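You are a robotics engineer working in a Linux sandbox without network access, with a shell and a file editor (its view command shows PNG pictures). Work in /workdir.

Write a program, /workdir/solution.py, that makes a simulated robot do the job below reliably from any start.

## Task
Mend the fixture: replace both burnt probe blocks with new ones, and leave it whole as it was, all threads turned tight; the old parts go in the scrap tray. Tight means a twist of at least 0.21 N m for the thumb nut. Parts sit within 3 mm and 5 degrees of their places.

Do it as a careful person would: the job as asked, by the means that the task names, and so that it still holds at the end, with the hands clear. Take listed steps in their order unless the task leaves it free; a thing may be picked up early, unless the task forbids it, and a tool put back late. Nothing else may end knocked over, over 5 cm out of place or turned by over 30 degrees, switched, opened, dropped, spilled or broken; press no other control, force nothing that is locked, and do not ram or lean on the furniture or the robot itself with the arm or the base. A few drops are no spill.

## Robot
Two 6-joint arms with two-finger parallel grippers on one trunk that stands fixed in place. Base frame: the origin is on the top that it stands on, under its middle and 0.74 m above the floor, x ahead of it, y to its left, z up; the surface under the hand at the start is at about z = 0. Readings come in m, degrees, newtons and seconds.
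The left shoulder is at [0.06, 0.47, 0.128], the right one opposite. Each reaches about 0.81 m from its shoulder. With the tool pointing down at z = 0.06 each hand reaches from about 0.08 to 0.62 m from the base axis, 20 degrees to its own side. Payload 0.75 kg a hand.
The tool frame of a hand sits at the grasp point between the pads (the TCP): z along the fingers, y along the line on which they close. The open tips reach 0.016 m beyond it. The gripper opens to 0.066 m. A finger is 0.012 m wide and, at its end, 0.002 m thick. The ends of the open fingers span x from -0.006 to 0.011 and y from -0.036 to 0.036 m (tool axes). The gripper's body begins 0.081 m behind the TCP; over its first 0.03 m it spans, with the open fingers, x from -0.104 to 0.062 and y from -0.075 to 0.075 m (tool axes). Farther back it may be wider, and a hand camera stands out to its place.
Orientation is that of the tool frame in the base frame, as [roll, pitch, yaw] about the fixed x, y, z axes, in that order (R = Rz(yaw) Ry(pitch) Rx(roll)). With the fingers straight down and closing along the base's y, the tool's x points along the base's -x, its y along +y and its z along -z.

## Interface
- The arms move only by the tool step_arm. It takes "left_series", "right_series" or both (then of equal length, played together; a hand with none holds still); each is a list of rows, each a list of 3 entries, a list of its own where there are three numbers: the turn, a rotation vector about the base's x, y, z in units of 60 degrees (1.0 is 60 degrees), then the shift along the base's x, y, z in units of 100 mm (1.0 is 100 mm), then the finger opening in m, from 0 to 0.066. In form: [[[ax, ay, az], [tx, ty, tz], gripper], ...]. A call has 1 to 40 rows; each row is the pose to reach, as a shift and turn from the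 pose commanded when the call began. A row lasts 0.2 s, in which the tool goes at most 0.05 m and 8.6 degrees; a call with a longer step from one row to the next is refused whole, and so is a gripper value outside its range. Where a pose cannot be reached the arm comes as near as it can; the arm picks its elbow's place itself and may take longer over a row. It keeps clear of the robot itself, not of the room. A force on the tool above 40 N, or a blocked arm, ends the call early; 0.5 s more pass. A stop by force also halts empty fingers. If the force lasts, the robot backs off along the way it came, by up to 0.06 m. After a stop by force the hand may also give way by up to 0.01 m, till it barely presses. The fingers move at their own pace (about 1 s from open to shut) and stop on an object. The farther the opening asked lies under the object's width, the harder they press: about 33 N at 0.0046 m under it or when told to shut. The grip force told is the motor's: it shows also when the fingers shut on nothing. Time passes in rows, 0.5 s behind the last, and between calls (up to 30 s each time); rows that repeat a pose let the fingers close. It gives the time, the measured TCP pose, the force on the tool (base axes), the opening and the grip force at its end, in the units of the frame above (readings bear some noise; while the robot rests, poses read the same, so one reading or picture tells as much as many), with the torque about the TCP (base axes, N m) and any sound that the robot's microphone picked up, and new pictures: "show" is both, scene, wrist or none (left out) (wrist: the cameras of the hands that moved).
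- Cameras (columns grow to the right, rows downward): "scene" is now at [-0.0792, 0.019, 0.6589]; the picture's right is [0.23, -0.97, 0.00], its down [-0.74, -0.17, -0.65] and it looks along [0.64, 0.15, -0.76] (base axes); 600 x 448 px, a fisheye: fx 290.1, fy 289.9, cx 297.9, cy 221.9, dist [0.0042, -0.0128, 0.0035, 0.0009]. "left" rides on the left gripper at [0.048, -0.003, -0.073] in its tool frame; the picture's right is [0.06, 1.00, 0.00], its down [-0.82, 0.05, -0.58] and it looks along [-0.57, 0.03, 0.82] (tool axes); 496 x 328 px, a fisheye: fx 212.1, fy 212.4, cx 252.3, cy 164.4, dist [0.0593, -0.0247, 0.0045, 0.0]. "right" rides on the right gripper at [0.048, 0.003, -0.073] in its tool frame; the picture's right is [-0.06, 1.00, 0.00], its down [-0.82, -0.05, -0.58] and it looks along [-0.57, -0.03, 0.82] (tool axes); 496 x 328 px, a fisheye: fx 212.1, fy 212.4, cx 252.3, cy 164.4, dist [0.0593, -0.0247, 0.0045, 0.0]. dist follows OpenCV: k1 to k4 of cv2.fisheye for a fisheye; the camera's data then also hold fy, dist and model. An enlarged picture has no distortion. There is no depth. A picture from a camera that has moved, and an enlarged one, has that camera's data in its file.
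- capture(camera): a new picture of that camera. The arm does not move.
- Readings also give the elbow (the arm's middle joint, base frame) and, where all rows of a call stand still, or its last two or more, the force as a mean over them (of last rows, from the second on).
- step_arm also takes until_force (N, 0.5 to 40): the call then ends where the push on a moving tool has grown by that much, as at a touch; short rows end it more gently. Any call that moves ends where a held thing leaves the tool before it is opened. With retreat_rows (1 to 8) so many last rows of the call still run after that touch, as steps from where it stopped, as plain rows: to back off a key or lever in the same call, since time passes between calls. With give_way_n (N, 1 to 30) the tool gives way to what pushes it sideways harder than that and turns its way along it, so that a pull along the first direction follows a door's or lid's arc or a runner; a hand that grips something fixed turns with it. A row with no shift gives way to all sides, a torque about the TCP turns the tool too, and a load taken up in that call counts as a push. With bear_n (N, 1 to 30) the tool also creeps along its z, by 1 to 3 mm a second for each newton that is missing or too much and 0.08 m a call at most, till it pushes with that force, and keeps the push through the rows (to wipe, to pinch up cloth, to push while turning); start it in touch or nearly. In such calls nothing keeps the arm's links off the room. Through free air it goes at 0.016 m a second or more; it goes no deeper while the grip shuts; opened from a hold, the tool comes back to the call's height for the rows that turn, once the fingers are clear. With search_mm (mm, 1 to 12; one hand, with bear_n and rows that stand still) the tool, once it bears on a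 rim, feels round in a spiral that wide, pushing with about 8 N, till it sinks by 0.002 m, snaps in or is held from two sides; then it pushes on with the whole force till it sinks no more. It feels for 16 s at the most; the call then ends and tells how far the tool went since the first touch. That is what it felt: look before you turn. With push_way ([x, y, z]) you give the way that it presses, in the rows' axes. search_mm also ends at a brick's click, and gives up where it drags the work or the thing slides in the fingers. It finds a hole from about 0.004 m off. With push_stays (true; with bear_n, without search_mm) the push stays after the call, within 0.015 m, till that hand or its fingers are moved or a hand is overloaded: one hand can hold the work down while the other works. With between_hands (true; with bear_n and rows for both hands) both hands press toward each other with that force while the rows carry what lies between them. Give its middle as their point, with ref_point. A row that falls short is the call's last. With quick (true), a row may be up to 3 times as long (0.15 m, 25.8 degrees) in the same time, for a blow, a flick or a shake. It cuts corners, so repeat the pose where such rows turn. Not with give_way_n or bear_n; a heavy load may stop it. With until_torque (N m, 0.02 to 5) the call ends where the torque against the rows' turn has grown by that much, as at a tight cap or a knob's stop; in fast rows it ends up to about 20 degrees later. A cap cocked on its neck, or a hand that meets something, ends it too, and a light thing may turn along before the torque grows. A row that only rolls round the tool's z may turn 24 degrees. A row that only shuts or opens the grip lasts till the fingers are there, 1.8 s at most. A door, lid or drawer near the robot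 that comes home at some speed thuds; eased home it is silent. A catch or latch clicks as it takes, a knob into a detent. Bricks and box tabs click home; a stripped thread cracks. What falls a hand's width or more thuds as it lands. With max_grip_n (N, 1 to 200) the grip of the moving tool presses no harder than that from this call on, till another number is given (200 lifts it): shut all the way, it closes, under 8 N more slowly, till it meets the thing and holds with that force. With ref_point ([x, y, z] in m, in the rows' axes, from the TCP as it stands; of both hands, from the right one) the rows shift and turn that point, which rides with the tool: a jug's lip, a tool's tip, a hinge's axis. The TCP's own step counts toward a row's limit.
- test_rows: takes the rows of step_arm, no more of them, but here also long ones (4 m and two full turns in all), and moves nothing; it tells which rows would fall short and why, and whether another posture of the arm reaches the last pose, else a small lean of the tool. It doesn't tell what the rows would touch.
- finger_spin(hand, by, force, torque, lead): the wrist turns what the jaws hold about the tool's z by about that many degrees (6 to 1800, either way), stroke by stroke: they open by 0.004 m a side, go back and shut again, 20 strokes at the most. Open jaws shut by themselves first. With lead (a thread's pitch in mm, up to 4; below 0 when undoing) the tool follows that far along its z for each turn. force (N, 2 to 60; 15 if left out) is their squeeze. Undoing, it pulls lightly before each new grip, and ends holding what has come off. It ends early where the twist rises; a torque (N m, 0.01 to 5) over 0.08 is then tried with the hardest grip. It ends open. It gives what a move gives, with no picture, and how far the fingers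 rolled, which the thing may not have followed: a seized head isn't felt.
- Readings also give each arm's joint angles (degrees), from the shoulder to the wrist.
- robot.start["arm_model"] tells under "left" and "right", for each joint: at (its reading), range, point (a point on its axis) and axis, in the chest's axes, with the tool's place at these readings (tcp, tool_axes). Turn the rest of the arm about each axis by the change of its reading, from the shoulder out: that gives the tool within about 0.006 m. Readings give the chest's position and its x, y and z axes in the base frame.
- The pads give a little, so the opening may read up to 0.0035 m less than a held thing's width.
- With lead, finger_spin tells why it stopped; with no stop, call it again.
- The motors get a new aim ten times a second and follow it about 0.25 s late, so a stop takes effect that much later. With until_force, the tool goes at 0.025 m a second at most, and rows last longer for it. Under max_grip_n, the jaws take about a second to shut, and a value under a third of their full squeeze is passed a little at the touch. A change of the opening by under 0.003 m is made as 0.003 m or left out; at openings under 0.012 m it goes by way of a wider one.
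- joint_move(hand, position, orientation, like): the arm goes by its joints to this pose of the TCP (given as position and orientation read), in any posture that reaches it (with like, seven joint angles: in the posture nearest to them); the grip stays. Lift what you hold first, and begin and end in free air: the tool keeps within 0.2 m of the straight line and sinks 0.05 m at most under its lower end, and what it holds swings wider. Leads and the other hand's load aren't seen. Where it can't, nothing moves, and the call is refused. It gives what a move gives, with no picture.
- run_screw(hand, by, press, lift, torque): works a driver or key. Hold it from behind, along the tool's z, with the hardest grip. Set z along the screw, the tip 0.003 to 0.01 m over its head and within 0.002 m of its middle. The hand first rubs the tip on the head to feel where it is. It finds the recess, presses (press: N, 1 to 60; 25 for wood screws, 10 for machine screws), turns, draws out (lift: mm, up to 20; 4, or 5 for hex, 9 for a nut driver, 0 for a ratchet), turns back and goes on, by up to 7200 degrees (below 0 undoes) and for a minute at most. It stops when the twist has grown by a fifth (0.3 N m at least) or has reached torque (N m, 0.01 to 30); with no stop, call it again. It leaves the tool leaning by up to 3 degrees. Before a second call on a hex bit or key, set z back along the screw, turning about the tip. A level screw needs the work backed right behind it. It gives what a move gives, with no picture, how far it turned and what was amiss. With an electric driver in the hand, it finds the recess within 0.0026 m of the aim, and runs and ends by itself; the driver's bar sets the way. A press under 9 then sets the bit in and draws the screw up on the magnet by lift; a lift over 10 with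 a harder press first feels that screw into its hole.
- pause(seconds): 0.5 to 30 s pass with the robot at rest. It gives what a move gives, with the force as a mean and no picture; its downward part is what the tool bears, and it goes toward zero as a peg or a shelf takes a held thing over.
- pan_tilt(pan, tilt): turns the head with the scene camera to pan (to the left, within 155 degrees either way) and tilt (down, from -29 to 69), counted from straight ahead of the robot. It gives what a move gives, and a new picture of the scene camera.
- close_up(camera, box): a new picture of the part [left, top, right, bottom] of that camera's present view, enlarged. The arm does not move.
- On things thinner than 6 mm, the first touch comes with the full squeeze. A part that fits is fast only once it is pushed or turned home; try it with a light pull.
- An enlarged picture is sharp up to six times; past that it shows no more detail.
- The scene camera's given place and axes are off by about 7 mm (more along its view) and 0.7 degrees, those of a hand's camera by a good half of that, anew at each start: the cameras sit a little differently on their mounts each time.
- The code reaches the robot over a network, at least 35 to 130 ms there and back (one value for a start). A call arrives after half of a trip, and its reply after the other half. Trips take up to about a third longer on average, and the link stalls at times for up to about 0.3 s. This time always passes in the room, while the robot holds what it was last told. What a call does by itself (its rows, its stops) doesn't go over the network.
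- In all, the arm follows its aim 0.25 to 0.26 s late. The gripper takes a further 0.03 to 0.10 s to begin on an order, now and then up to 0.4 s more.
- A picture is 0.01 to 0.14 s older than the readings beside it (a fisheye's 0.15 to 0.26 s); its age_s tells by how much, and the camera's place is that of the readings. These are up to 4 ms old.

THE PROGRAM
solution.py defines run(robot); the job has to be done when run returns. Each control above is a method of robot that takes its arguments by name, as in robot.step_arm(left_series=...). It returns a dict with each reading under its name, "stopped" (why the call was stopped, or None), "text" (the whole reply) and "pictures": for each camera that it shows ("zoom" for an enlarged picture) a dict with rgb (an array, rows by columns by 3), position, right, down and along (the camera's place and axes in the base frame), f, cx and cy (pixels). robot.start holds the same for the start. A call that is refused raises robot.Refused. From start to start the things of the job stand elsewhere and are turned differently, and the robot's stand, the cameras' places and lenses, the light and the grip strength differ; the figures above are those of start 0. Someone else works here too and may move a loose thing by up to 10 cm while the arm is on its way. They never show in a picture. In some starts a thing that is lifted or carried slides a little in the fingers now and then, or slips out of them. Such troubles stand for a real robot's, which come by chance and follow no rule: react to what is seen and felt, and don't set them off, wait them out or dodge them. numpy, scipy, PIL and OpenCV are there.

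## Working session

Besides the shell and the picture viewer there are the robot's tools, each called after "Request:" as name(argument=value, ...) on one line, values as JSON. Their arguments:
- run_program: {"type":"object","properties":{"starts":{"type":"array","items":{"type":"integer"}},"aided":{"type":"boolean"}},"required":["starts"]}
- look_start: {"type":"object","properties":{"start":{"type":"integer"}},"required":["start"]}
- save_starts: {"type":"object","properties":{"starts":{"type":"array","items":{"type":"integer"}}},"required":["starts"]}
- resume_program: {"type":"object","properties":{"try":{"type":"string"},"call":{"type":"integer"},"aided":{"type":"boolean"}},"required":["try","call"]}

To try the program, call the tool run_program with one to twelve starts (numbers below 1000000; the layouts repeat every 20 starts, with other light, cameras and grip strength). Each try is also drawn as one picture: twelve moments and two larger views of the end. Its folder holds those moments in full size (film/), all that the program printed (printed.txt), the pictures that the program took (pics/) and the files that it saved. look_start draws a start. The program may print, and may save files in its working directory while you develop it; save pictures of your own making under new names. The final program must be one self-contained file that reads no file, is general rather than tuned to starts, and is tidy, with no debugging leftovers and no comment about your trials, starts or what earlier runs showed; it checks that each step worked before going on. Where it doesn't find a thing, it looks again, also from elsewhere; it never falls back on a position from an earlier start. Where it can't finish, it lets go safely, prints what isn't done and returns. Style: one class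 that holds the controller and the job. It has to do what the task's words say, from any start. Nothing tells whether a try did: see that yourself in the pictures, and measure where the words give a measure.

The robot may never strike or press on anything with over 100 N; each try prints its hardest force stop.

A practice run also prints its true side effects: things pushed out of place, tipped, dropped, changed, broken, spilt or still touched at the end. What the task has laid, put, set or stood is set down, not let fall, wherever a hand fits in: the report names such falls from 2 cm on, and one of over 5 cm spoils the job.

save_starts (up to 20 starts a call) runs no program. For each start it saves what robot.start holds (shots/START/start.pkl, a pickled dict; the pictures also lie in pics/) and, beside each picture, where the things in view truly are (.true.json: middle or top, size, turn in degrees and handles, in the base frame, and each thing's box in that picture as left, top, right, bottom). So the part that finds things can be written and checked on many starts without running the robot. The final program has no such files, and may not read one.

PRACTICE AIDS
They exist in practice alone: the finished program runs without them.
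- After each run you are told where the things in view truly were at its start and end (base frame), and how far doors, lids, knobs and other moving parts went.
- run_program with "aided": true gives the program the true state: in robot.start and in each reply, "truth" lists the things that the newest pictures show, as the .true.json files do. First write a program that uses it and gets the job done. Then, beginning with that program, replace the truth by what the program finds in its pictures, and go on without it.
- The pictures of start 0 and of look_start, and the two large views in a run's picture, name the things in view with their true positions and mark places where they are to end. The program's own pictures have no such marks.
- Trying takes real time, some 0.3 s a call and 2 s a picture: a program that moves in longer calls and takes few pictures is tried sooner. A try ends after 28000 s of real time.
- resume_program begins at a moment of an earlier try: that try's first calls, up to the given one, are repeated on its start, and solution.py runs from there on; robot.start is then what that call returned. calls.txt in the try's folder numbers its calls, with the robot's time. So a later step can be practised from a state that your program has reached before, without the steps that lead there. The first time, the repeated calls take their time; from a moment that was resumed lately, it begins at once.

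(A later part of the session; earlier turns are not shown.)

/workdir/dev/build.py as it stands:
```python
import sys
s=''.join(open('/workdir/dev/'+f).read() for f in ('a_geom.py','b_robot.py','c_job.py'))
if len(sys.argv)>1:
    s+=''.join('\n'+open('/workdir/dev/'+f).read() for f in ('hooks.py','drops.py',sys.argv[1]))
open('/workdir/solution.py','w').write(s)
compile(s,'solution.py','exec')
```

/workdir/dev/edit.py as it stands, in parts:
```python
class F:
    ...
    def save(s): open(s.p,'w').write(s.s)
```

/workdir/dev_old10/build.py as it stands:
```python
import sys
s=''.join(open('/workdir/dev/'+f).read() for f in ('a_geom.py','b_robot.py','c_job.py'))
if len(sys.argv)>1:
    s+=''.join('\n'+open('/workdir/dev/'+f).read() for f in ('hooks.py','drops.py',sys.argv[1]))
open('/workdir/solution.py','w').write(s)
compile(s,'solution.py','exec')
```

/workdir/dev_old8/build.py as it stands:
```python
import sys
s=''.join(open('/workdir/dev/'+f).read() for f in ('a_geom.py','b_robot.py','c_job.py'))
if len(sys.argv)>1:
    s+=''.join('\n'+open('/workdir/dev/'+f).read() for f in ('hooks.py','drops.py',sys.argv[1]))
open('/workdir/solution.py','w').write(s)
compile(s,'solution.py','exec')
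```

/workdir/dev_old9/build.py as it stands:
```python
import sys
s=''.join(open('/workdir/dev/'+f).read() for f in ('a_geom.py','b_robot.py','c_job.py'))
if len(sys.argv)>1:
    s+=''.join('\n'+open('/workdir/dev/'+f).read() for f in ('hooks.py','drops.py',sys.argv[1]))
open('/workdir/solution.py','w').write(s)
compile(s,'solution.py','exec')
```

```bash
cd /workdir; python3 dev/build.py; awk 'length>120' solution.py; wc -l solution.py; grep -n "print(\|open(\|pickle\|truth\|import " solution.py; python3 -m pyflakes solution.py 2>&1 | head; cp solution.py clean_065.py
```

```text
1788 solution.py
7:from collections import namedtuple
8:from functools import lru_cache
9:from itertools import islice, product
11:import cv2
12:import numpy as np
13:from numpy.linalg import inv, norm
14:from scipy.ndimage import gaussian_filter1d, uniform_filter1d
15:from scipy.optimize import least_squares
16:from scipy.spatial.transform import Rotation
1734:                print(f"Trouble: {trouble}.")
1774:            print("The fixture is mended.")
1776:            print(f"Giving up: {trouble}. Not done: {'; '.join(self.to_do)}.")
1784:                print(f"Trouble in clearing the hands: {trouble}.")
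python3.13: No module named pyflakes
```

Request:
run_program(starts=[133,134,135,136,137,138,139,140,141,142,143,144])

```text
start 133: the program ran to its end; ended at 1279 s after 556 calls; force stops 0; side effects: none; picture: runs/065_start133/film.png
truly, at the start (base frame, m): probe block middle [0.148, -0.209, 0.023], turned -117.0 degrees; probe block middle [0.175, 0.05, 0.049], turned -90.0 degrees; probe block middle [0.121, -0.262, 0.023], turned -117.0 degrees; guide plate middle [0.175, 0.05, 0.053], turned -90.0 degrees; nest plate middle [0.175, 0.05, 0.063], turned -90.0 degrees; thumb nut middle [0.175, 0.12, 0.075], turned -90.0 degrees; thumb nut middle [0.175, -0.02, 0.075], turned -90.0 degrees; burnt probe block middle [0.175, 0.084, 0.049], turned -90.0 degrees; burnt probe block middle [0.175, 0.016, 0.049], turned -90.0 degrees; scrap tray inside top [0.255, 0.32, 0.004], turned -90.0 degrees; leaflet middle [0.492, 0.138, 0.133], turned -92.0 degrees; scrap tray middle [0.255, 0.32, 0.013], turned -90.0 degrees; block tray middle [0.134, -0.235, 0.008], turned -117.0 degrees
truly, at the end (base frame, m): probe block middle [0.175, 0.084, 0.049], turned -90.0 degrees; probe block middle [0.175, 0.05, 0.049], turned -90.0 degrees; probe block middle [0.175, 0.016, 0.049], turned -90.0 degrees; guide plate middle [0.175, 0.05, 0.053], turned -90.0 degrees; nest plate middle [0.175, 0.05, 0.063], turned -90.0 degrees; thumb nut middle [0.175, 0.12, 0.075], turned 175.0 degrees; thumb nut middle [0.175, -0.02, 0.075], turned -158.0 degrees; burnt probe block middle [0.255, 0.293, 0.023], turned -90.0 degrees; burnt probe block middle [0.255, 0.352, 0.023], turned -90.0 degrees; scrap tray inside top [0.255, 0.32, 0.004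], turned -90.0 degrees; scrap tray middle [0.255, 0.32, 0.013], turned -90.0 degrees; block tray middle [0.134, -0.235, 0.008], turned -117.0 degrees; leaflet middle [0.492, 0.138, 0.133], turned -92.0 degrees
The fixture is mended.

start 134: the program ran to its end; ended at 1615 s after 673 calls; force stops 0; side effects: none; picture: runs/065_start134/film.png
truly, at the start (base frame, m): probe block middle [0.315, -0.281, 0.023], turned -70.0 degrees; probe block middle [0.325, -0.1, 0.049], turned -90.0 degrees; probe block middle [0.335, -0.338, 0.023], turned -70.0 degrees; guide plate middle [0.325, -0.1, 0.053], turned -90.0 degrees; nest plate middle [0.325, -0.1, 0.063], turned -90.0 degrees; thumb nut middle [0.325, -0.03, 0.075], turned -90.0 degrees; thumb nut middle [0.325, -0.17, 0.075], turned -90.0 degrees; burnt probe block middle [0.325, -0.066, 0.049], turned -90.0 degrees; burnt probe block middle [0.325, -0.134, 0.049], turned -90.0 degrees; scrap tray inside top [0.405, 0.17, 0.004], turned -90.0 degrees; block tray middle [0.325, -0.31, 0.008], turned -70.0 degrees; leaflet middle [0.594, -0.088, 0.133], turned -95.0 degrees; scrap tray middle [0.405, 0.17, 0.013], turned -90.0 degrees
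truly, at the end (base frame, m): probe block middle [0.325, -0.134, 0.049], turned -90.0 degrees; probe block middle [0.325, -0.1, 0.049], turned -90.0 degrees; probe block middle [0.325, -0.066, 0.049], turned -90.0 degrees; guide plate middle [0.325, -0.1, 0.053], turned -90.0 degrees; nest plate middle [0.325, -0.1, 0.063], turned -90.0 degrees; thumb nut middle [0.325, -0.03, 0.075], turned -145.0 degrees; thumb nut middle [0.325, -0.17, 0.075], turned -175.0 degrees; burnt probe block middle [0.403, 0.142, 0.023], turned -89.0 degrees; burnt probe block middle [0.402, 0.202, 0.023], turned -90.0 degrees; scrap tray inside top [0.405, 0.17, 0.004], turned -90.0 degrees; block tray middle [0.325, -0.31, 0.008], turned -70.0 degrees; scrap tray middle [0.405, 0.17, 0.013], turned -90.0 degrees
Trouble: the nest plate left the fingers.
The fixture is mended.

start 135: the program ran to its end; ended at 1408 s after 584 calls; force stops 0; side effects: none; picture: runs/065_start135/film.png
truly, at the start (base frame, m): probe block middle [0.222, -0.336, 0.023], turned -85.0 degrees; probe block middle [0.275, -0.05, 0.049], turned -90.0 degrees; probe block middle [0.227, -0.396, 0.023], turned -85.0 degrees; guide plate middle [0.275, -0.05, 0.053], turned -90.0 degrees; nest plate middle [0.275, -0.05, 0.063], turned -90.0 degrees; thumb nut middle [0.275, 0.02, 0.075], turned -90.0 degrees; thumb nut middle [0.275, -0.12, 0.075], turned -90.0 degrees; burnt probe block middle [0.275, -0.016, 0.049], turned -90.0 degrees; burnt probe block middle [0.275, -0.084, 0.049], turned -90.0 degrees; scrap tray inside top [0.355, 0.22, 0.004], turned -90.0 degrees; scrap tray middle [0.355, 0.22, 0.013], turned -90.0 degrees; leaflet middle [0.582, 0.013, 0.133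], turned -80.0 degrees; block tray middle [0.224, -0.366, 0.008], turned -85.0 degrees
truly, at the end (base frame, m): probe block middle [0.275, -0.016, 0.049], turned -90.0 degrees; probe block middle [0.275, -0.05, 0.049], turned -90.0 degrees; probe block middle [0.275, -0.084, 0.049], turned -90.0 degrees; guide plate middle [0.275, -0.05, 0.053], turned -90.0 degrees; nest plate middle [0.275, -0.05, 0.063], turned -90.0 degrees; thumb nut middle [0.275, 0.02, 0.075], turned -150.0 degrees; thumb nut middle [0.275, -0.12, 0.075], turned 144.0 degrees; burnt probe block middle [0.355, 0.195, 0.023], turned -89.0 degrees; burnt probe block middle [0.353, 0.253, 0.023], turned -89.0 degrees; scrap tray inside top [0.355, 0.22, 0.004], turned -90.0 degrees; block tray middle [0.224, -0.366, 0.008], turned -85.0 degrees; scrap tray middle [0.355, 0.22, 0.013], turned -90.0 degrees
The fixture is mended.

start 136: the program ran to its end; ended at 1353 s after 566 calls; force stops 0; side effects: none; picture: runs/065_start136/film.png
truly, at the start (base frame, m): probe block middle [0.303, -0.217, 0.023], turned -60.0 degrees; probe block middle [0.325, 0.0, 0.049], turned -90.0 degrees; probe block middle [0.333, -0.269, 0.023], turned -60.0 degrees; guide plate middle [0.325, 0.0, 0.053], turned -90.0 degrees; nest plate middle [0.325, 0.0, 0.063], turned -90.0 degrees; thumb nut middle [0.325, 0.07, 0.075], turned -90.0 degrees; thumb nut middle [0.325, -0.07, 0.075], turned -90.0 degrees; burnt probe block middle [0.325, 0.034, 0.049], turned -90.0 degrees; burnt probe block middle [0.325, -0.034, 0.049], turned -90.0 degrees; scrap tray inside top [0.405, 0.27, 0.004], turned -90.0 degrees; block tray middle [0.318, -0.243, 0.008], turned -60.0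 degrees; scrap tray middle [0.405, 0.27, 0.013], turned -90.0 degrees; leaflet middle [0.648, 0.053, 0.133], turned -92.0 degrees
truly, at the end (base frame, m): probe block middle [0.325, 0.034, 0.049], turned -90.0 degrees; probe block middle [0.325, 0.0, 0.049], turned -90.0 degrees; probe block middle [0.325, -0.034, 0.049], turned -90.0 degrees; guide plate middle [0.325, 0.0, 0.053], turned -90.0 degrees; nest plate middle [0.325, 0.0, 0.063], turned -90.0 degrees; thumb nut middle [0.325, 0.07, 0.075], turned 138.0 degrees; thumb nut middle [0.325, -0.07, 0.075], turned 171.0 degrees; burnt probe block middle [0.409, 0.246, 0.023], turned -89.0 degrees; burnt probe block middle [0.404, 0.308, 0.023], turned -89.0 degrees; scrap tray inside top [0.405, 0.27, 0.004], turned -90.0 degrees; scrap tray middle [0.405, 0.27, 0.013], turned -90.0 degrees; block tray middle [0.318, -0.243, 0.008], turned -60.0 degrees
Trouble: the block isn't where it was.
Trouble: the nest plate left the fingers.
The fixture is mended.

start 137: the program ran to its end; ended at 1420 s after 582 calls; force stops 0; side effects: none; picture: runs/065_start137/film.png
truly, at the start (base frame, m): probe block middle [0.194, -0.25, 0.023], turned -117.0 degrees; probe block middle [0.225, 0.0, 0.049], turned -90.0 degrees; probe block middle [0.167, -0.303, 0.023], turned -117.0 degrees; guide plate middle [0.225, 0.0, 0.053], turned -90.0 degrees; nest plate middle [0.225, 0.0, 0.063], turned -90.0 degrees; thumb nut middle [0.225, 0.07, 0.075], turned -90.0 degrees; thumb nut middle [0.225, -0.07, 0.075], turned -90.0 degrees; burnt probe block middle [0.225, 0.034, 0.049], turned -90.0 degrees; burnt probe block middle [0.225, -0.034, 0.049], turned -90.0 degrees; scrap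 tray inside top [0.305, 0.27, 0.004], turned -90.0 degrees; leaflet middle [0.515, 0.081, 0.133], turned -92.0 degrees; block tray middle [0.18, -0.277, 0.008], turned -117.0 degrees; scrap tray middle [0.305, 0.27, 0.013], turned -90.0 degrees
truly, at the end (base frame, m): probe block middle [0.225, 0.034, 0.049], turned -90.0 degrees; probe block middle [0.225, 0.0, 0.049], turned -90.0 degrees; probe block middle [0.225, -0.034, 0.049], turned -90.0 degrees; guide plate middle [0.225, -0.001, 0.053], turned -90.0 degrees; nest plate middle [0.225, -0.001, 0.063], turned -90.0 degrees; thumb nut middle [0.225, 0.07, 0.075], turned -129.0 degrees; thumb nut middle [0.225, -0.07, 0.075], turned -169.0 degrees; burnt probe block middle [0.305, 0.241, 0.023], turned -89.0 degrees; burnt probe block middle [0.304, 0.303, 0.023], turned -89.0 degrees; scrap tray inside top [0.305, 0.27, 0.004], turned -90.0 degrees; scrap tray middle [0.305, 0.27, 0.013], turned -90.0 degrees; block tray middle [0.18, -0.277, 0.008], turned -117.0 degrees
The fixture is mended.

start 138: the program ran to its end; ended at 1523 s after 634 calls; force stops 0; side effects: none; picture: runs/065_start138/film.png
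truly, at the start (base frame, m): probe block middle [0.266, -0.344, 0.023], turned -78.0 degrees; probe block middle [0.325, -0.1, 0.049], turned -90.0 degrees; probe block middle [0.279, -0.403, 0.023], turned -78.0 degrees; guide plate middle [0.325, -0.1, 0.053], turned -90.0 degrees; nest plate middle [0.325, -0.1, 0.063], turned -90.0 degrees; thumb nut middle [0.325, -0.03, 0.075], turned -90.0 degrees; thumb nut middle [0.325, -0.17, 0.075], turned -90.0 degrees; burnt probe block middle [0.325, -0.066, 0.049], turned -90.0 degrees; burnt probe block middle [0.325, -0.134, 0.049], turned -90.0 degrees; scrap tray inside top [0.405, 0.17, 0.004], turned -90.0 degrees; scrap tray middle [0.405, 0.17, 0.013], turned -90.0 degrees; block tray middle [0.273, -0.374, 0.008], turned -78.0 degrees; leaflet middle [0.641, -0.119, 0.133], turned -87.0 degrees
truly, at the end (base frame, m): probe block middle [0.325, -0.066, 0.049], turned -90.0 degrees; probe block middle [0.325, -0.1, 0.049], turned -90.0 degrees; probe block middle [0.325, -0.134, 0.049], turned -90.0 degrees; guide plate middle [0.325, -0.1, 0.053], turned -90.0 degrees; nest plate middle [0.325, -0.1, 0.063], turned -90.0 degrees; thumb nut middle [0.325, -0.03, 0.075], turned 116.0 degrees; thumb nut middle [0.325, -0.17, 0.075], turned -175.0 degrees; burnt probe block middle [0.404, 0.143, 0.023], turned -89.0 degrees; burnt probe block middle [0.404, 0.203, 0.023], turned -89.0 degrees; scrap tray inside top [0.405, 0.17, 0.004], turned -90.0 degrees; block tray middle [0.273, -0.374, 0.008], turned -78.0 degrees; scrap tray middle [0.405, 0.17, 0.013], turned -90.0 degrees
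Trouble: the block isn't where it was.
The fixture is mended.

start 139: the program ran to its end; ended at 1365 s after 587 calls; force stops 0; side effects: none; picture: runs/065_start139/film.png
truly, at the start (base frame, m): probe block middle [0.252, -0.356, 0.023], turned -68.0 degrees; probe block middle [0.275, -0.1, 0.049], turned -90.0 degrees; probe block middle [0.274, -0.412, 0.023], turned -68.0 degrees; guide plate middle [0.275, -0.1, 0.053], turned -90.0 degrees; nest plate middle [0.275, -0.1, 0.063], turned -90.0 degrees; thumb nut middle [0.275, -0.03, 0.075], turned -90.0 degrees; thumb nut middle [0.275, -0.17, 0.075], turned -90.0 degrees; burnt probe block middle [0.275, -0.066, 0.049], turned -90.0 degrees; burnt probe block middle [0.275, -0.134, 0.049], turned -90.0 degrees; scrap tray inside top [0.355, 0.17, 0.004], turned -90.0 degrees; block tray middle [0.263, -0.384, 0.008], turned -68.0 degrees; scrap tray middle [0.355, 0.17, 0.013], turned -90.0 degrees; leaflet middle [0.529, -0.163, 0.133], turned -88.0 degrees
truly, at the end (base frame, m): probe block middle [0.275, -0.134, 0.049], turned -90.0 degrees; probe block middle [0.275, -0.1, 0.049], turned -90.0 degrees; probe block middle [0.275, -0.066, 0.049], turned -90.0 degrees; guide plate middle [0.275, -0.101, 0.053], turned -90.0 degrees; nest plate middle [0.275, -0.1, 0.063], turned -90.0 degrees; thumb nut middle [0.275, -0.03, 0.075], turned 144.0 degrees; thumb nut middle [0.275, -0.17, 0.075], turned -169.0 degrees; burnt probe block middle [0.355, 0.143, 0.023], turned -89.0 degrees; burnt probe block middle [0.355, 0.201, 0.023], turned -89.0 degrees; scrap tray inside top [0.355, 0.17, 0.004], turned -90.0 degrees; block tray middle [0.263, -0.384, 0.008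], turned -68.0 degrees; scrap tray middle [0.355, 0.17, 0.013], turned -90.0 degrees; leaflet middle [0.529, -0.163, 0.133], turned -88.0 degrees
The fixture is mended.

start 140: the program ran to its end; ended at 1494 s after 629 calls; force stops 0; side effects: none; picture: runs/065_start140/film.png
truly, at the start (base frame, m): probe block middle [0.242, -0.368, 0.023], turned -62.0 degrees; probe block middle [0.175, -0.1, 0.049], turned -90.0 degrees; probe block middle [0.271, -0.42, 0.023], turned -62.0 degrees; guide plate middle [0.175, -0.1, 0.053], turned -90.0 degrees; nest plate middle [0.175, -0.1, 0.063], turned -90.0 degrees; thumb nut middle [0.175, -0.03, 0.075], turned -90.0 degrees; thumb nut middle [0.175, -0.17, 0.075], turned -90.0 degrees; burnt probe block middle [0.175, -0.066, 0.049], turned -90.0 degrees; burnt probe block middle [0.175, -0.134, 0.049], turned -90.0 degrees; scrap tray inside top [0.255, 0.17, 0.004], turned -90.0 degrees; block tray middle [0.257, -0.394, 0.008], turned -62.0 degrees; scrap tray middle [0.255, 0.17, 0.013], turned -90.0 degrees
truly, at the end (base frame, m): probe block middle [0.175, -0.066, 0.049], turned -90.0 degrees; probe block middle [0.175, -0.1, 0.049], turned -90.0 degrees; probe block middle [0.175, -0.134, 0.049], turned -90.0 degrees; guide plate middle [0.175, -0.1, 0.053], turned -90.0 degrees; nest plate middle [0.175, -0.1, 0.063], turned -90.0 degrees; thumb nut middle [0.175, -0.03, 0.075], turned 161.0 degrees; thumb nut middle [0.175, -0.17, 0.075], turned 171.0 degrees; burnt probe block middle [0.254, 0.148, 0.023], turned -89.0 degrees; burnt probe block middle [0.253, 0.206, 0.023], turned -90.0 degrees; scrap tray inside top [0.255, 0.17, 0.004], turned -90.0 degrees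; block tray middle [0.257, -0.394, 0.008], turned -62.0 degrees; scrap tray middle [0.255, 0.17, 0.013], turned -90.0 degrees
The fixture is mended.

start 141: the program ran to its end; ended at 1506 s after 622 calls; force stops 0; side effects: none; picture: runs/065_start141/film.png
truly, at the start (base frame, m): probe block middle [0.339, -0.281, 0.023], turned -108.0 degrees; probe block middle [0.275, -0.05, 0.049], turned -90.0 degrees; probe block middle [0.32, -0.338, 0.023], turned -108.0 degrees; guide plate middle [0.275, -0.05, 0.053], turned -90.0 degrees; nest plate middle [0.275, -0.05, 0.063], turned -90.0 degrees; thumb nut middle [0.275, 0.02, 0.075], turned -90.0 degrees; thumb nut middle [0.275, -0.12, 0.075], turned -90.0 degrees; burnt probe block middle [0.275, -0.016, 0.049], turned -90.0 degrees; burnt probe block middle [0.275, -0.084, 0.049], turned -90.0 degrees; scrap tray inside top [0.355, 0.22, 0.004], turned -90.0 degrees; block tray middle [0.33, -0.309, 0.008], turned -108.0 degrees; scrap tray middle [0.355, 0.22, 0.013], turned -90.0 degrees; leaflet middle [0.606, -0.04, 0.133], turned -90.0 degrees
truly, at the end (base frame, m): probe block middle [0.275, -0.084, 0.049], turned -89.0 degrees; probe block middle [0.275, -0.05, 0.049], turned -90.0 degrees; probe block middle [0.275, -0.016, 0.049], turned -90.0 degrees; guide plate middle [0.275, -0.05, 0.053], turned -90.0 degrees; nest plate middle [0.274, -0.05, 0.063], turned -90.0 degrees; thumb nut middle [0.275, 0.02, 0.075], turned 172.0 degrees; thumb nut middle [0.275, -0.12, 0.075], turned -147.0 degrees; burnt probe block middle [0.354, 0.195, 0.023], turned -89.0 degrees; burnt probe block middle [0.355, 0.252, 0.023], turned -90.0 degrees; scrap tray inside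 top [0.355, 0.22, 0.004], turned -90.0 degrees; block tray middle [0.33, -0.309, 0.008], turned -108.0 degrees; scrap tray middle [0.355, 0.22, 0.013], turned -90.0 degrees
The fixture is mended.

start 142: the program ran to its end; ended at 1496 s after 624 calls; force stops 0; side effects: none; picture: runs/065_start142/film.png
truly, at the start (base frame, m): probe block middle [0.302, -0.314, 0.023], turned -97.0 degrees; probe block middle [0.325, -0.1, 0.049], turned -90.0 degrees; probe block middle [0.294, -0.374, 0.023], turned -97.0 degrees; guide plate middle [0.325, -0.1, 0.053], turned -90.0 degrees; nest plate middle [0.325, -0.1, 0.063], turned -90.0 degrees; thumb nut middle [0.325, -0.03, 0.075], turned -90.0 degrees; thumb nut middle [0.325, -0.17, 0.075], turned -90.0 degrees; burnt probe block middle [0.325, -0.066, 0.049], turned -90.0 degrees; burnt probe block middle [0.325, -0.134, 0.049], turned -90.0 degrees; scrap tray inside top [0.405, 0.17, 0.004], turned -90.0 degrees; block tray middle [0.298, -0.344, 0.008], turned -97.0 degrees; scrap tray middle [0.405, 0.17, 0.013], turned -90.0 degrees; leaflet middle [0.592, -0.185, 0.133], turned -89.0 degrees
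truly, at the end (base frame, m): probe block middle [0.325, -0.066, 0.049], turned -90.0 degrees; probe block middle [0.325, -0.1, 0.049], turned -90.0 degrees; probe block middle [0.325, -0.134, 0.049], turned -90.0 degrees; guide plate middle [0.325, -0.1, 0.053], turned -90.0 degrees; nest plate middle [0.325, -0.1, 0.063], turned -90.0 degrees; thumb nut middle [0.325, -0.03, 0.075], turned 169.0 degrees; thumb nut middle [0.325, -0.17, 0.075], turned 169.0 degrees; burnt probe block middle [0.401, 0.141, 0.023], turned -90.0 degrees; burnt probe block middle [0.404, 0.206, 0.023], turned -90.0 degrees; scrap tray inside top [0.405, 0.17, 0.004], turned -90.0 degrees; block tray middle [0.298, -0.344, 0.008], turned -97.0 degrees; scrap tray middle [0.405, 0.17, 0.013], turned -90.0 degrees; leaflet middle [0.592, -0.185, 0.133], turned -89.0 degrees
The fixture is mended.

start 143: the program ran to its end; ended at 1388 s after 575 calls; force stops 0; side effects: none; picture: runs/065_start143/film.png
truly, at the start (base frame, m): probe block middle [0.219, -0.233, 0.023], turned -122.0 degrees; probe block middle [0.225, 0.0, 0.049], turned -90.0 degrees; probe block middle [0.187, -0.284, 0.023], turned -122.0 degrees; guide plate middle [0.225, 0.0, 0.053], turned -90.0 degrees; nest plate middle [0.225, 0.0, 0.063], turned -90.0 degrees; thumb nut middle [0.225, 0.07, 0.075], turned -90.0 degrees; thumb nut middle [0.225, -0.07, 0.075], turned -90.0 degrees; burnt probe block middle [0.225, 0.034, 0.049], turned -90.0 degrees; burnt probe block middle [0.225, -0.034, 0.049], turned -90.0 degrees; scrap tray inside top [0.305, 0.27, 0.004], turned -90.0 degrees; leaflet middle [0.515, -0.091, 0.133], turned -100.0 degrees; block tray middle [0.203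, -0.259, 0.008], turned -122.0 degrees; scrap tray middle [0.305, 0.27, 0.013], turned -90.0 degrees
truly, at the end (base frame, m): probe block middle [0.225, 0.034, 0.049], turned -90.0 degrees; probe block middle [0.225, 0.0, 0.049], turned -90.0 degrees; probe block middle [0.225, -0.034, 0.049], turned -90.0 degrees; guide plate middle [0.226, 0.0, 0.053], turned -90.0 degrees; nest plate middle [0.225, 0.0, 0.063], turned -90.0 degrees; thumb nut middle [0.225, 0.07, 0.075], turned -117.0 degrees; thumb nut middle [0.225, -0.07, 0.075], turned 171.0 degrees; burnt probe block middle [0.305, 0.243, 0.023], turned -90.0 degrees; burnt probe block middle [0.305, 0.302, 0.023], turned -90.0 degrees; scrap tray inside top [0.305, 0.27, 0.004], turned -90.0 degrees; scrap tray middle [0.305, 0.27, 0.013], turned -90.0 degrees; block tray middle [0.203, -0.259, 0.008], turned -122.0 degrees
The fixture is mended.

start 144: the program ran to its end; ended at 1506 s after 612 calls; force stops 0; side effects: none; picture: runs/065_start144/film.png
truly, at the start (base frame, m): probe block middle [0.386, -0.21, 0.023], turned -93.0 degrees; probe block middle [0.325, 0.0, 0.049], turned -90.0 degrees; probe block middle [0.383, -0.27, 0.023], turned -93.0 degrees; guide plate middle [0.325, 0.0, 0.053], turned -90.0 degrees; nest plate middle [0.325, 0.0, 0.063], turned -90.0 degrees; thumb nut middle [0.325, 0.07, 0.075], turned -90.0 degrees; thumb nut middle [0.325, -0.07, 0.075], turned -90.0 degrees; burnt probe block middle [0.325, 0.034, 0.049], turned -90.0 degrees; burnt probe block middle [0.325, -0.034, 0.049], turned -90.0 degrees; scrap tray inside top [0.405, 0.27, 0.004], turned -90.0 degrees; block tray middle [0.385, -0.24, 0.008], turned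 -93.0 degrees; scrap tray middle [0.405, 0.27, 0.013], turned -90.0 degrees; leaflet middle [0.61, -0.015, 0.133], turned -81.0 degrees
truly, at the end (base frame, m): probe block middle [0.325, 0.034, 0.049], turned -90.0 degrees; probe block middle [0.325, 0.0, 0.049], turned -90.0 degrees; probe block middle [0.325, -0.034, 0.049], turned -90.0 degrees; guide plate middle [0.325, 0.0, 0.053], turned -90.0 degrees; nest plate middle [0.325, 0.001, 0.063], turned -90.0 degrees; thumb nut middle [0.325, 0.07, 0.075], turned 139.0 degrees; thumb nut middle [0.325, -0.07, 0.075], turned -149.0 degrees; burnt probe block middle [0.408, 0.242, 0.023], turned -89.0 degrees; burnt probe block middle [0.405, 0.302, 0.023], turned -90.0 degrees; scrap tray inside top [0.405, 0.27, 0.004], turned -90.0 degrees; scrap tray middle [0.405, 0.27, 0.013], turned -90.0 degrees; block tray middle [0.385, -0.24, 0.008], turned -93.0 degrees
Trouble: the guide plate left the fingers.
Trouble: the guide plate isn't where it was.
The fixture is mended.
```

```bash
cd /workdir; cat /tmp/nuts.py; python3 /tmp/nuts.py 065; cat /tmp/ends.py; ls runs/065_start134/film
```

```text
import sys,glob,os
from PIL import Image, ImageDraw
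run=sys.argv[1]; ims=[]
for d in sorted(glob.glob(f'/workdir/runs/{run}_start*'),key=lambda s:int(s.split('start')[-1])):
    z=sorted(glob.glob(d+'/pics/*_zoom.png'),key=lambda s:int(os.path.basename(s).split('_')[0]))
    k=-1; paused=False; picks=[]
    for l in open(d+'/calls.txt'):
        w=l.split()
        if len(w)<4: continue
        if w[3]=='pause': paused=True
        if w[3]=='close_up':
            k+=1
            if paused: picks.append(k); paused=False
    assert k+1==len(z),(d,k,len(z))
    for k in picks:
        im=Image.open(z[k]).convert('RGB'); W=im.size[0]
        im=im.crop((int(W*.3),int(W*.27),int(W*.72),int(W*.69))).resize((200,200),Image.LANCZOS)
        ImageDraw.Draw(im).text((4,4),d.split('start')[-1],fill=(255,255,0)); ims.append(im)
cols=8
M=Image.new('RGB',(200*cols,200*((len(ims)+cols-1)//cols)))
for k,im in enumerate(ims): M.paste(im,(k%cols*200,k//cols*200))
M.save('/tmp/nuts.png')
import sys,glob,os,re,pickle
import numpy as np
from PIL import Image, ImageDraw
run=sys.argv[1]
ims=[]
for d in sorted(glob.glob(f'/workdir/runs/{run}_start*'),key=lambda s:int(s.split('start')[-1])):
    z=sorted(glob.glob(d+'/pics/*_zoom.png'),key=lambda s:int(os.path.basename(s).split('_')[0]))
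    im=Image.open(z[-1]).convert('RGB').resize((400,400),Image.LANCZOS)
    ImageDraw.Draw(im).text((4,4),d.split('/')[-1],fill=(255,255,0)); ims.append(im)
cols=4
M=Image.new('RGB',(400*cols,400*((len(ims)+cols-1)//cols)))
for k,im in enumerate(ims): M.paste(im,(k%cols*400,k//cols*400))
M.save('/tmp/ends.png')
00_0s.png
01_35s.png
02_94s.png
03_200s.png
04_306s.png
05_438s.png
06_588s.png
07_718s.png
08_855s.png
09_1136s.png
10_1361s.png
11_1615s.png
```

View /tmp/nuts.png

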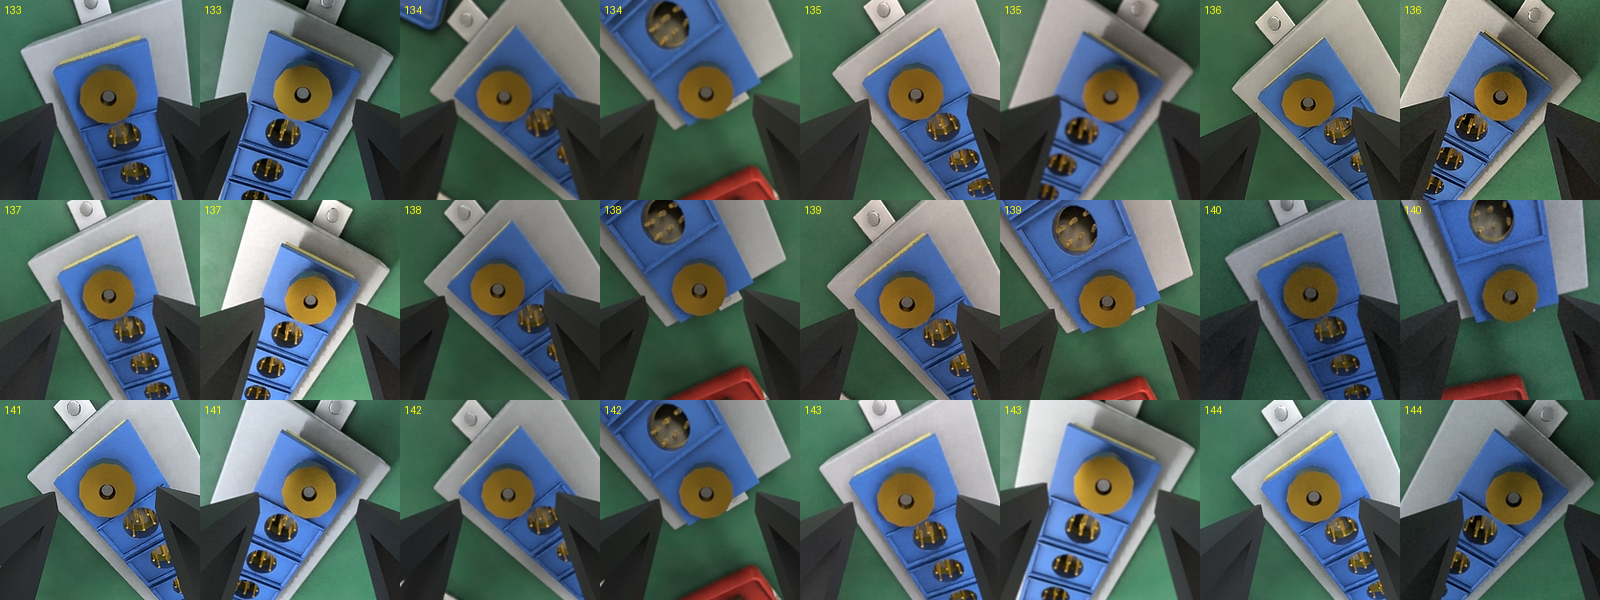

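```bash
cd /workdir; cat > /tmp/seq.py <<'E'
import sys,glob,os
from PIL import Image, ImageDraw
ims=[]
for a in sys.argv[1:]:
    d,t0,t1=a.split(':'); d='/workdir/runs/'+d
    z=sorted(glob.glob(d+'/pics/*_zoom.png'),key=lambda s:int(os.path.basename(s).split('_')[0])); k=-1
    for l in open(d+'/calls.txt'):
        w=l.split()
        if len(w)>3 and w[3]=='close_up':
            k+=1
            if int(t0)<=k<=int(t1):
                im=Image.open(z[k]).convert('RGB').resize((200,200),Image.LANCZOS)
                ImageDraw.Draw(im).text((4,4),f'{d[-3:]} #{k} c{w[0]} {w[1]}s',fill=(255,255,0)); ims.append(im)
cols=9
M=Image.new('RGB',(200*cols,200*((len(ims)+cols-1)//cols)))
for k,im in enumerate(ims): M.paste(im,(k%cols*200,k//cols*200))
M.save('/tmp/seq.png')
E
python3 /tmp/seq.py 065_start136:40:57 065_start138:44:70; echo
```

```text
(no output)
```

View /tmp/seq.png

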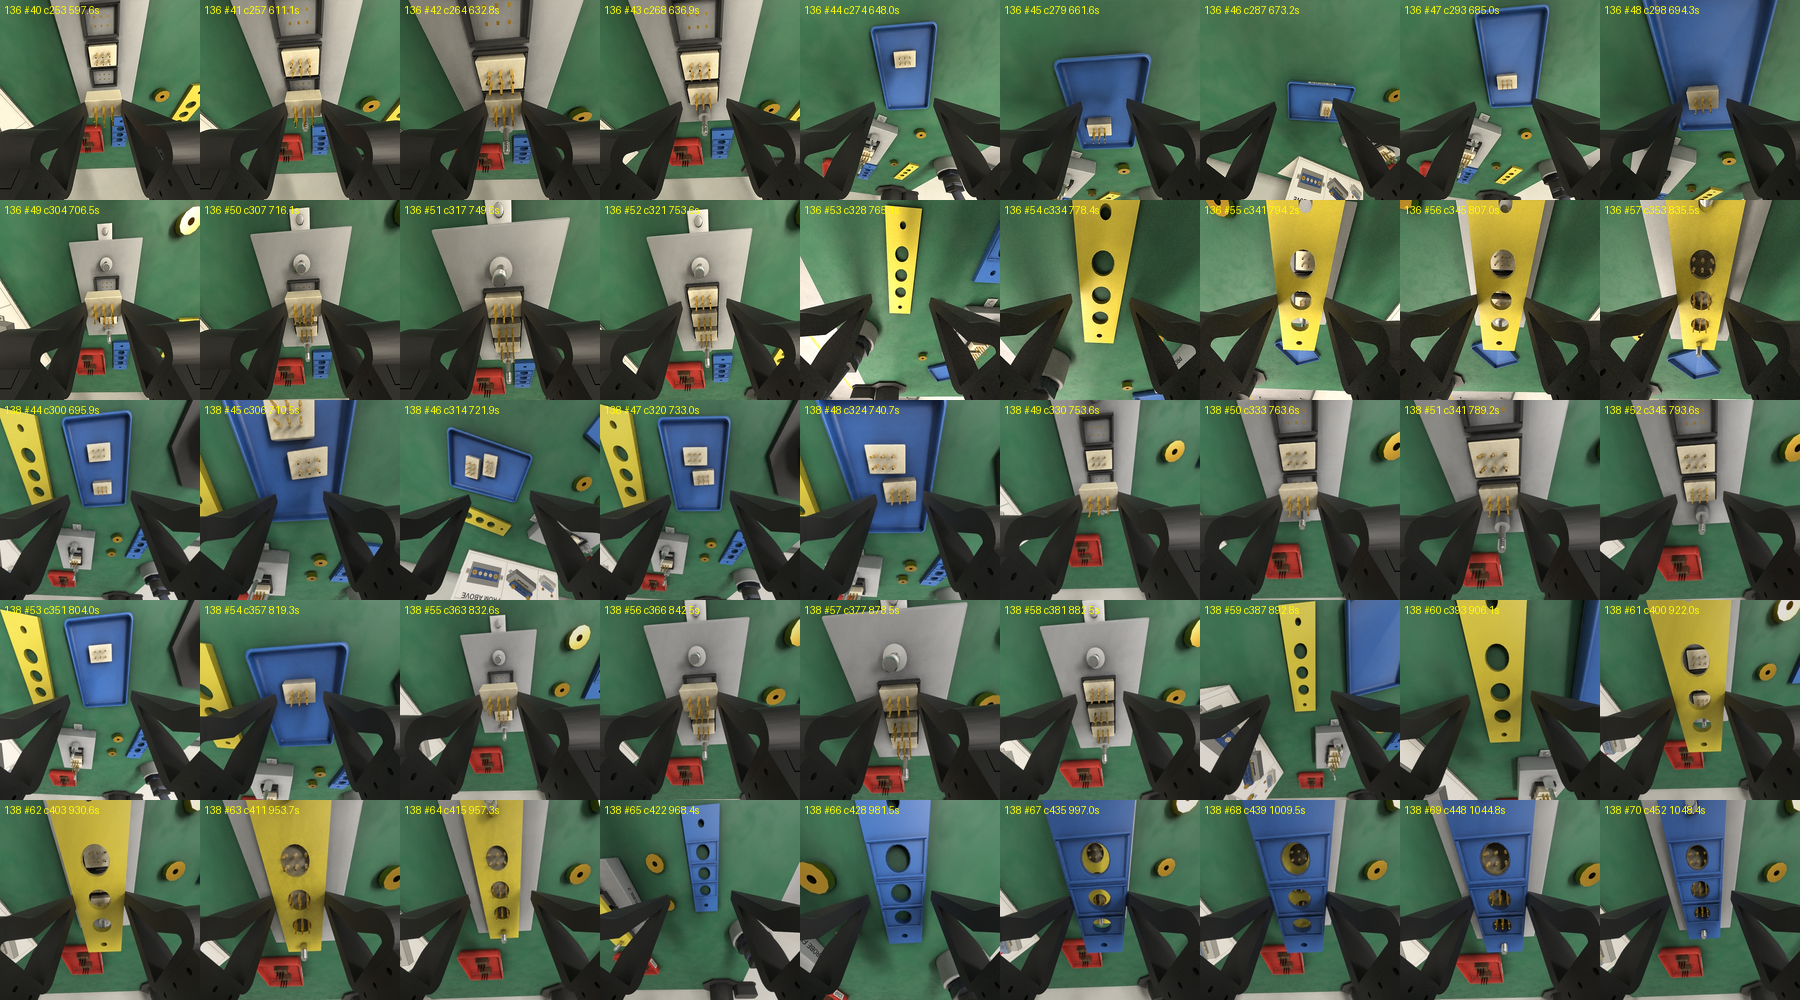

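View /workdir/runs/065_start134/film.png

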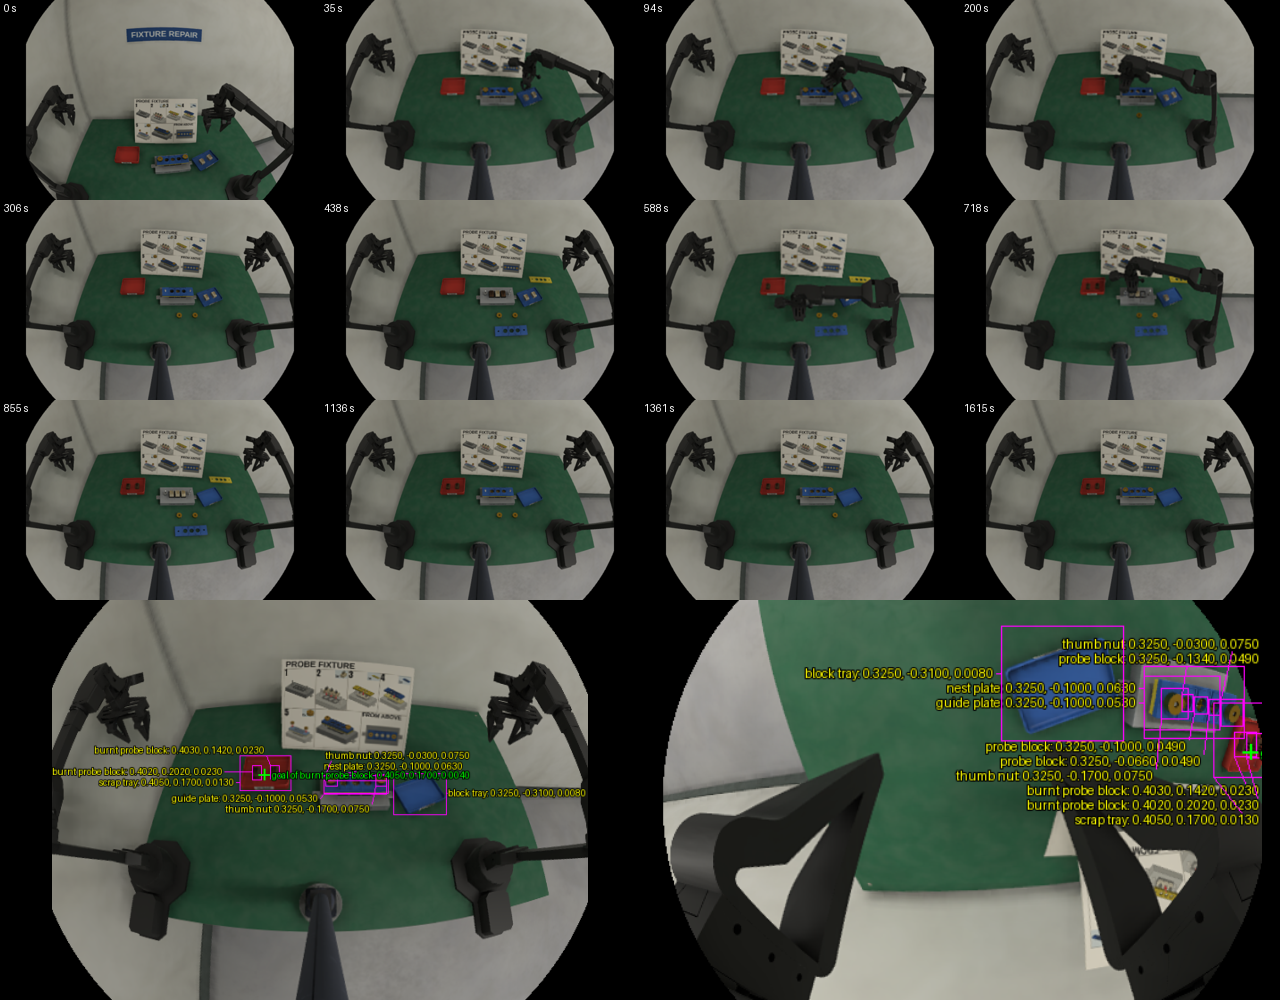

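```bash
cd /workdir; cmp solution.py runs/065_start144/solution.py && echo "same as tried"; grep -n -i -E "trial|start [0-9]|run [0-9]|debug|todo|earlier|/workdir|/tmp" solution.py; python3 - <<'E'
import ast,re
s=open('solution.py').read(); t=ast.parse(s)
names=[n.name for n in ast.walk(t) if isinstance(n,(ast.FunctionDef,ast.ClassDef))]+[x.id for n in t.body if isinstance(n,ast.Assign) for g in n.targets for x in ast.walk(g) if isinstance(x,ast.Name)]+[a.asname or a.name for n in t.body if isinstance(n,(ast.Import,ast.ImportFrom)) for a in n.names]
print('unused:',[n for n in names if len(re.findall(r'\b'+n+r'\b',s))<2])
print('classes:',[n.name for n in t.body if isinstance(n,ast.ClassDef)])
E
cat runs/065_start*/printed.txt | sort | uniq -c
```

```text
same as tried
unused: ['__init__']
classes: ['Trouble', 'FixtureRepair']
     12 The fixture is mended.
      2 Trouble: the block isn't where it was.
      1 Trouble: the guide plate isn't where it was.
      1 Trouble: the guide plate left the fingers.
      2 Trouble: the nest plate left the fingers.
```

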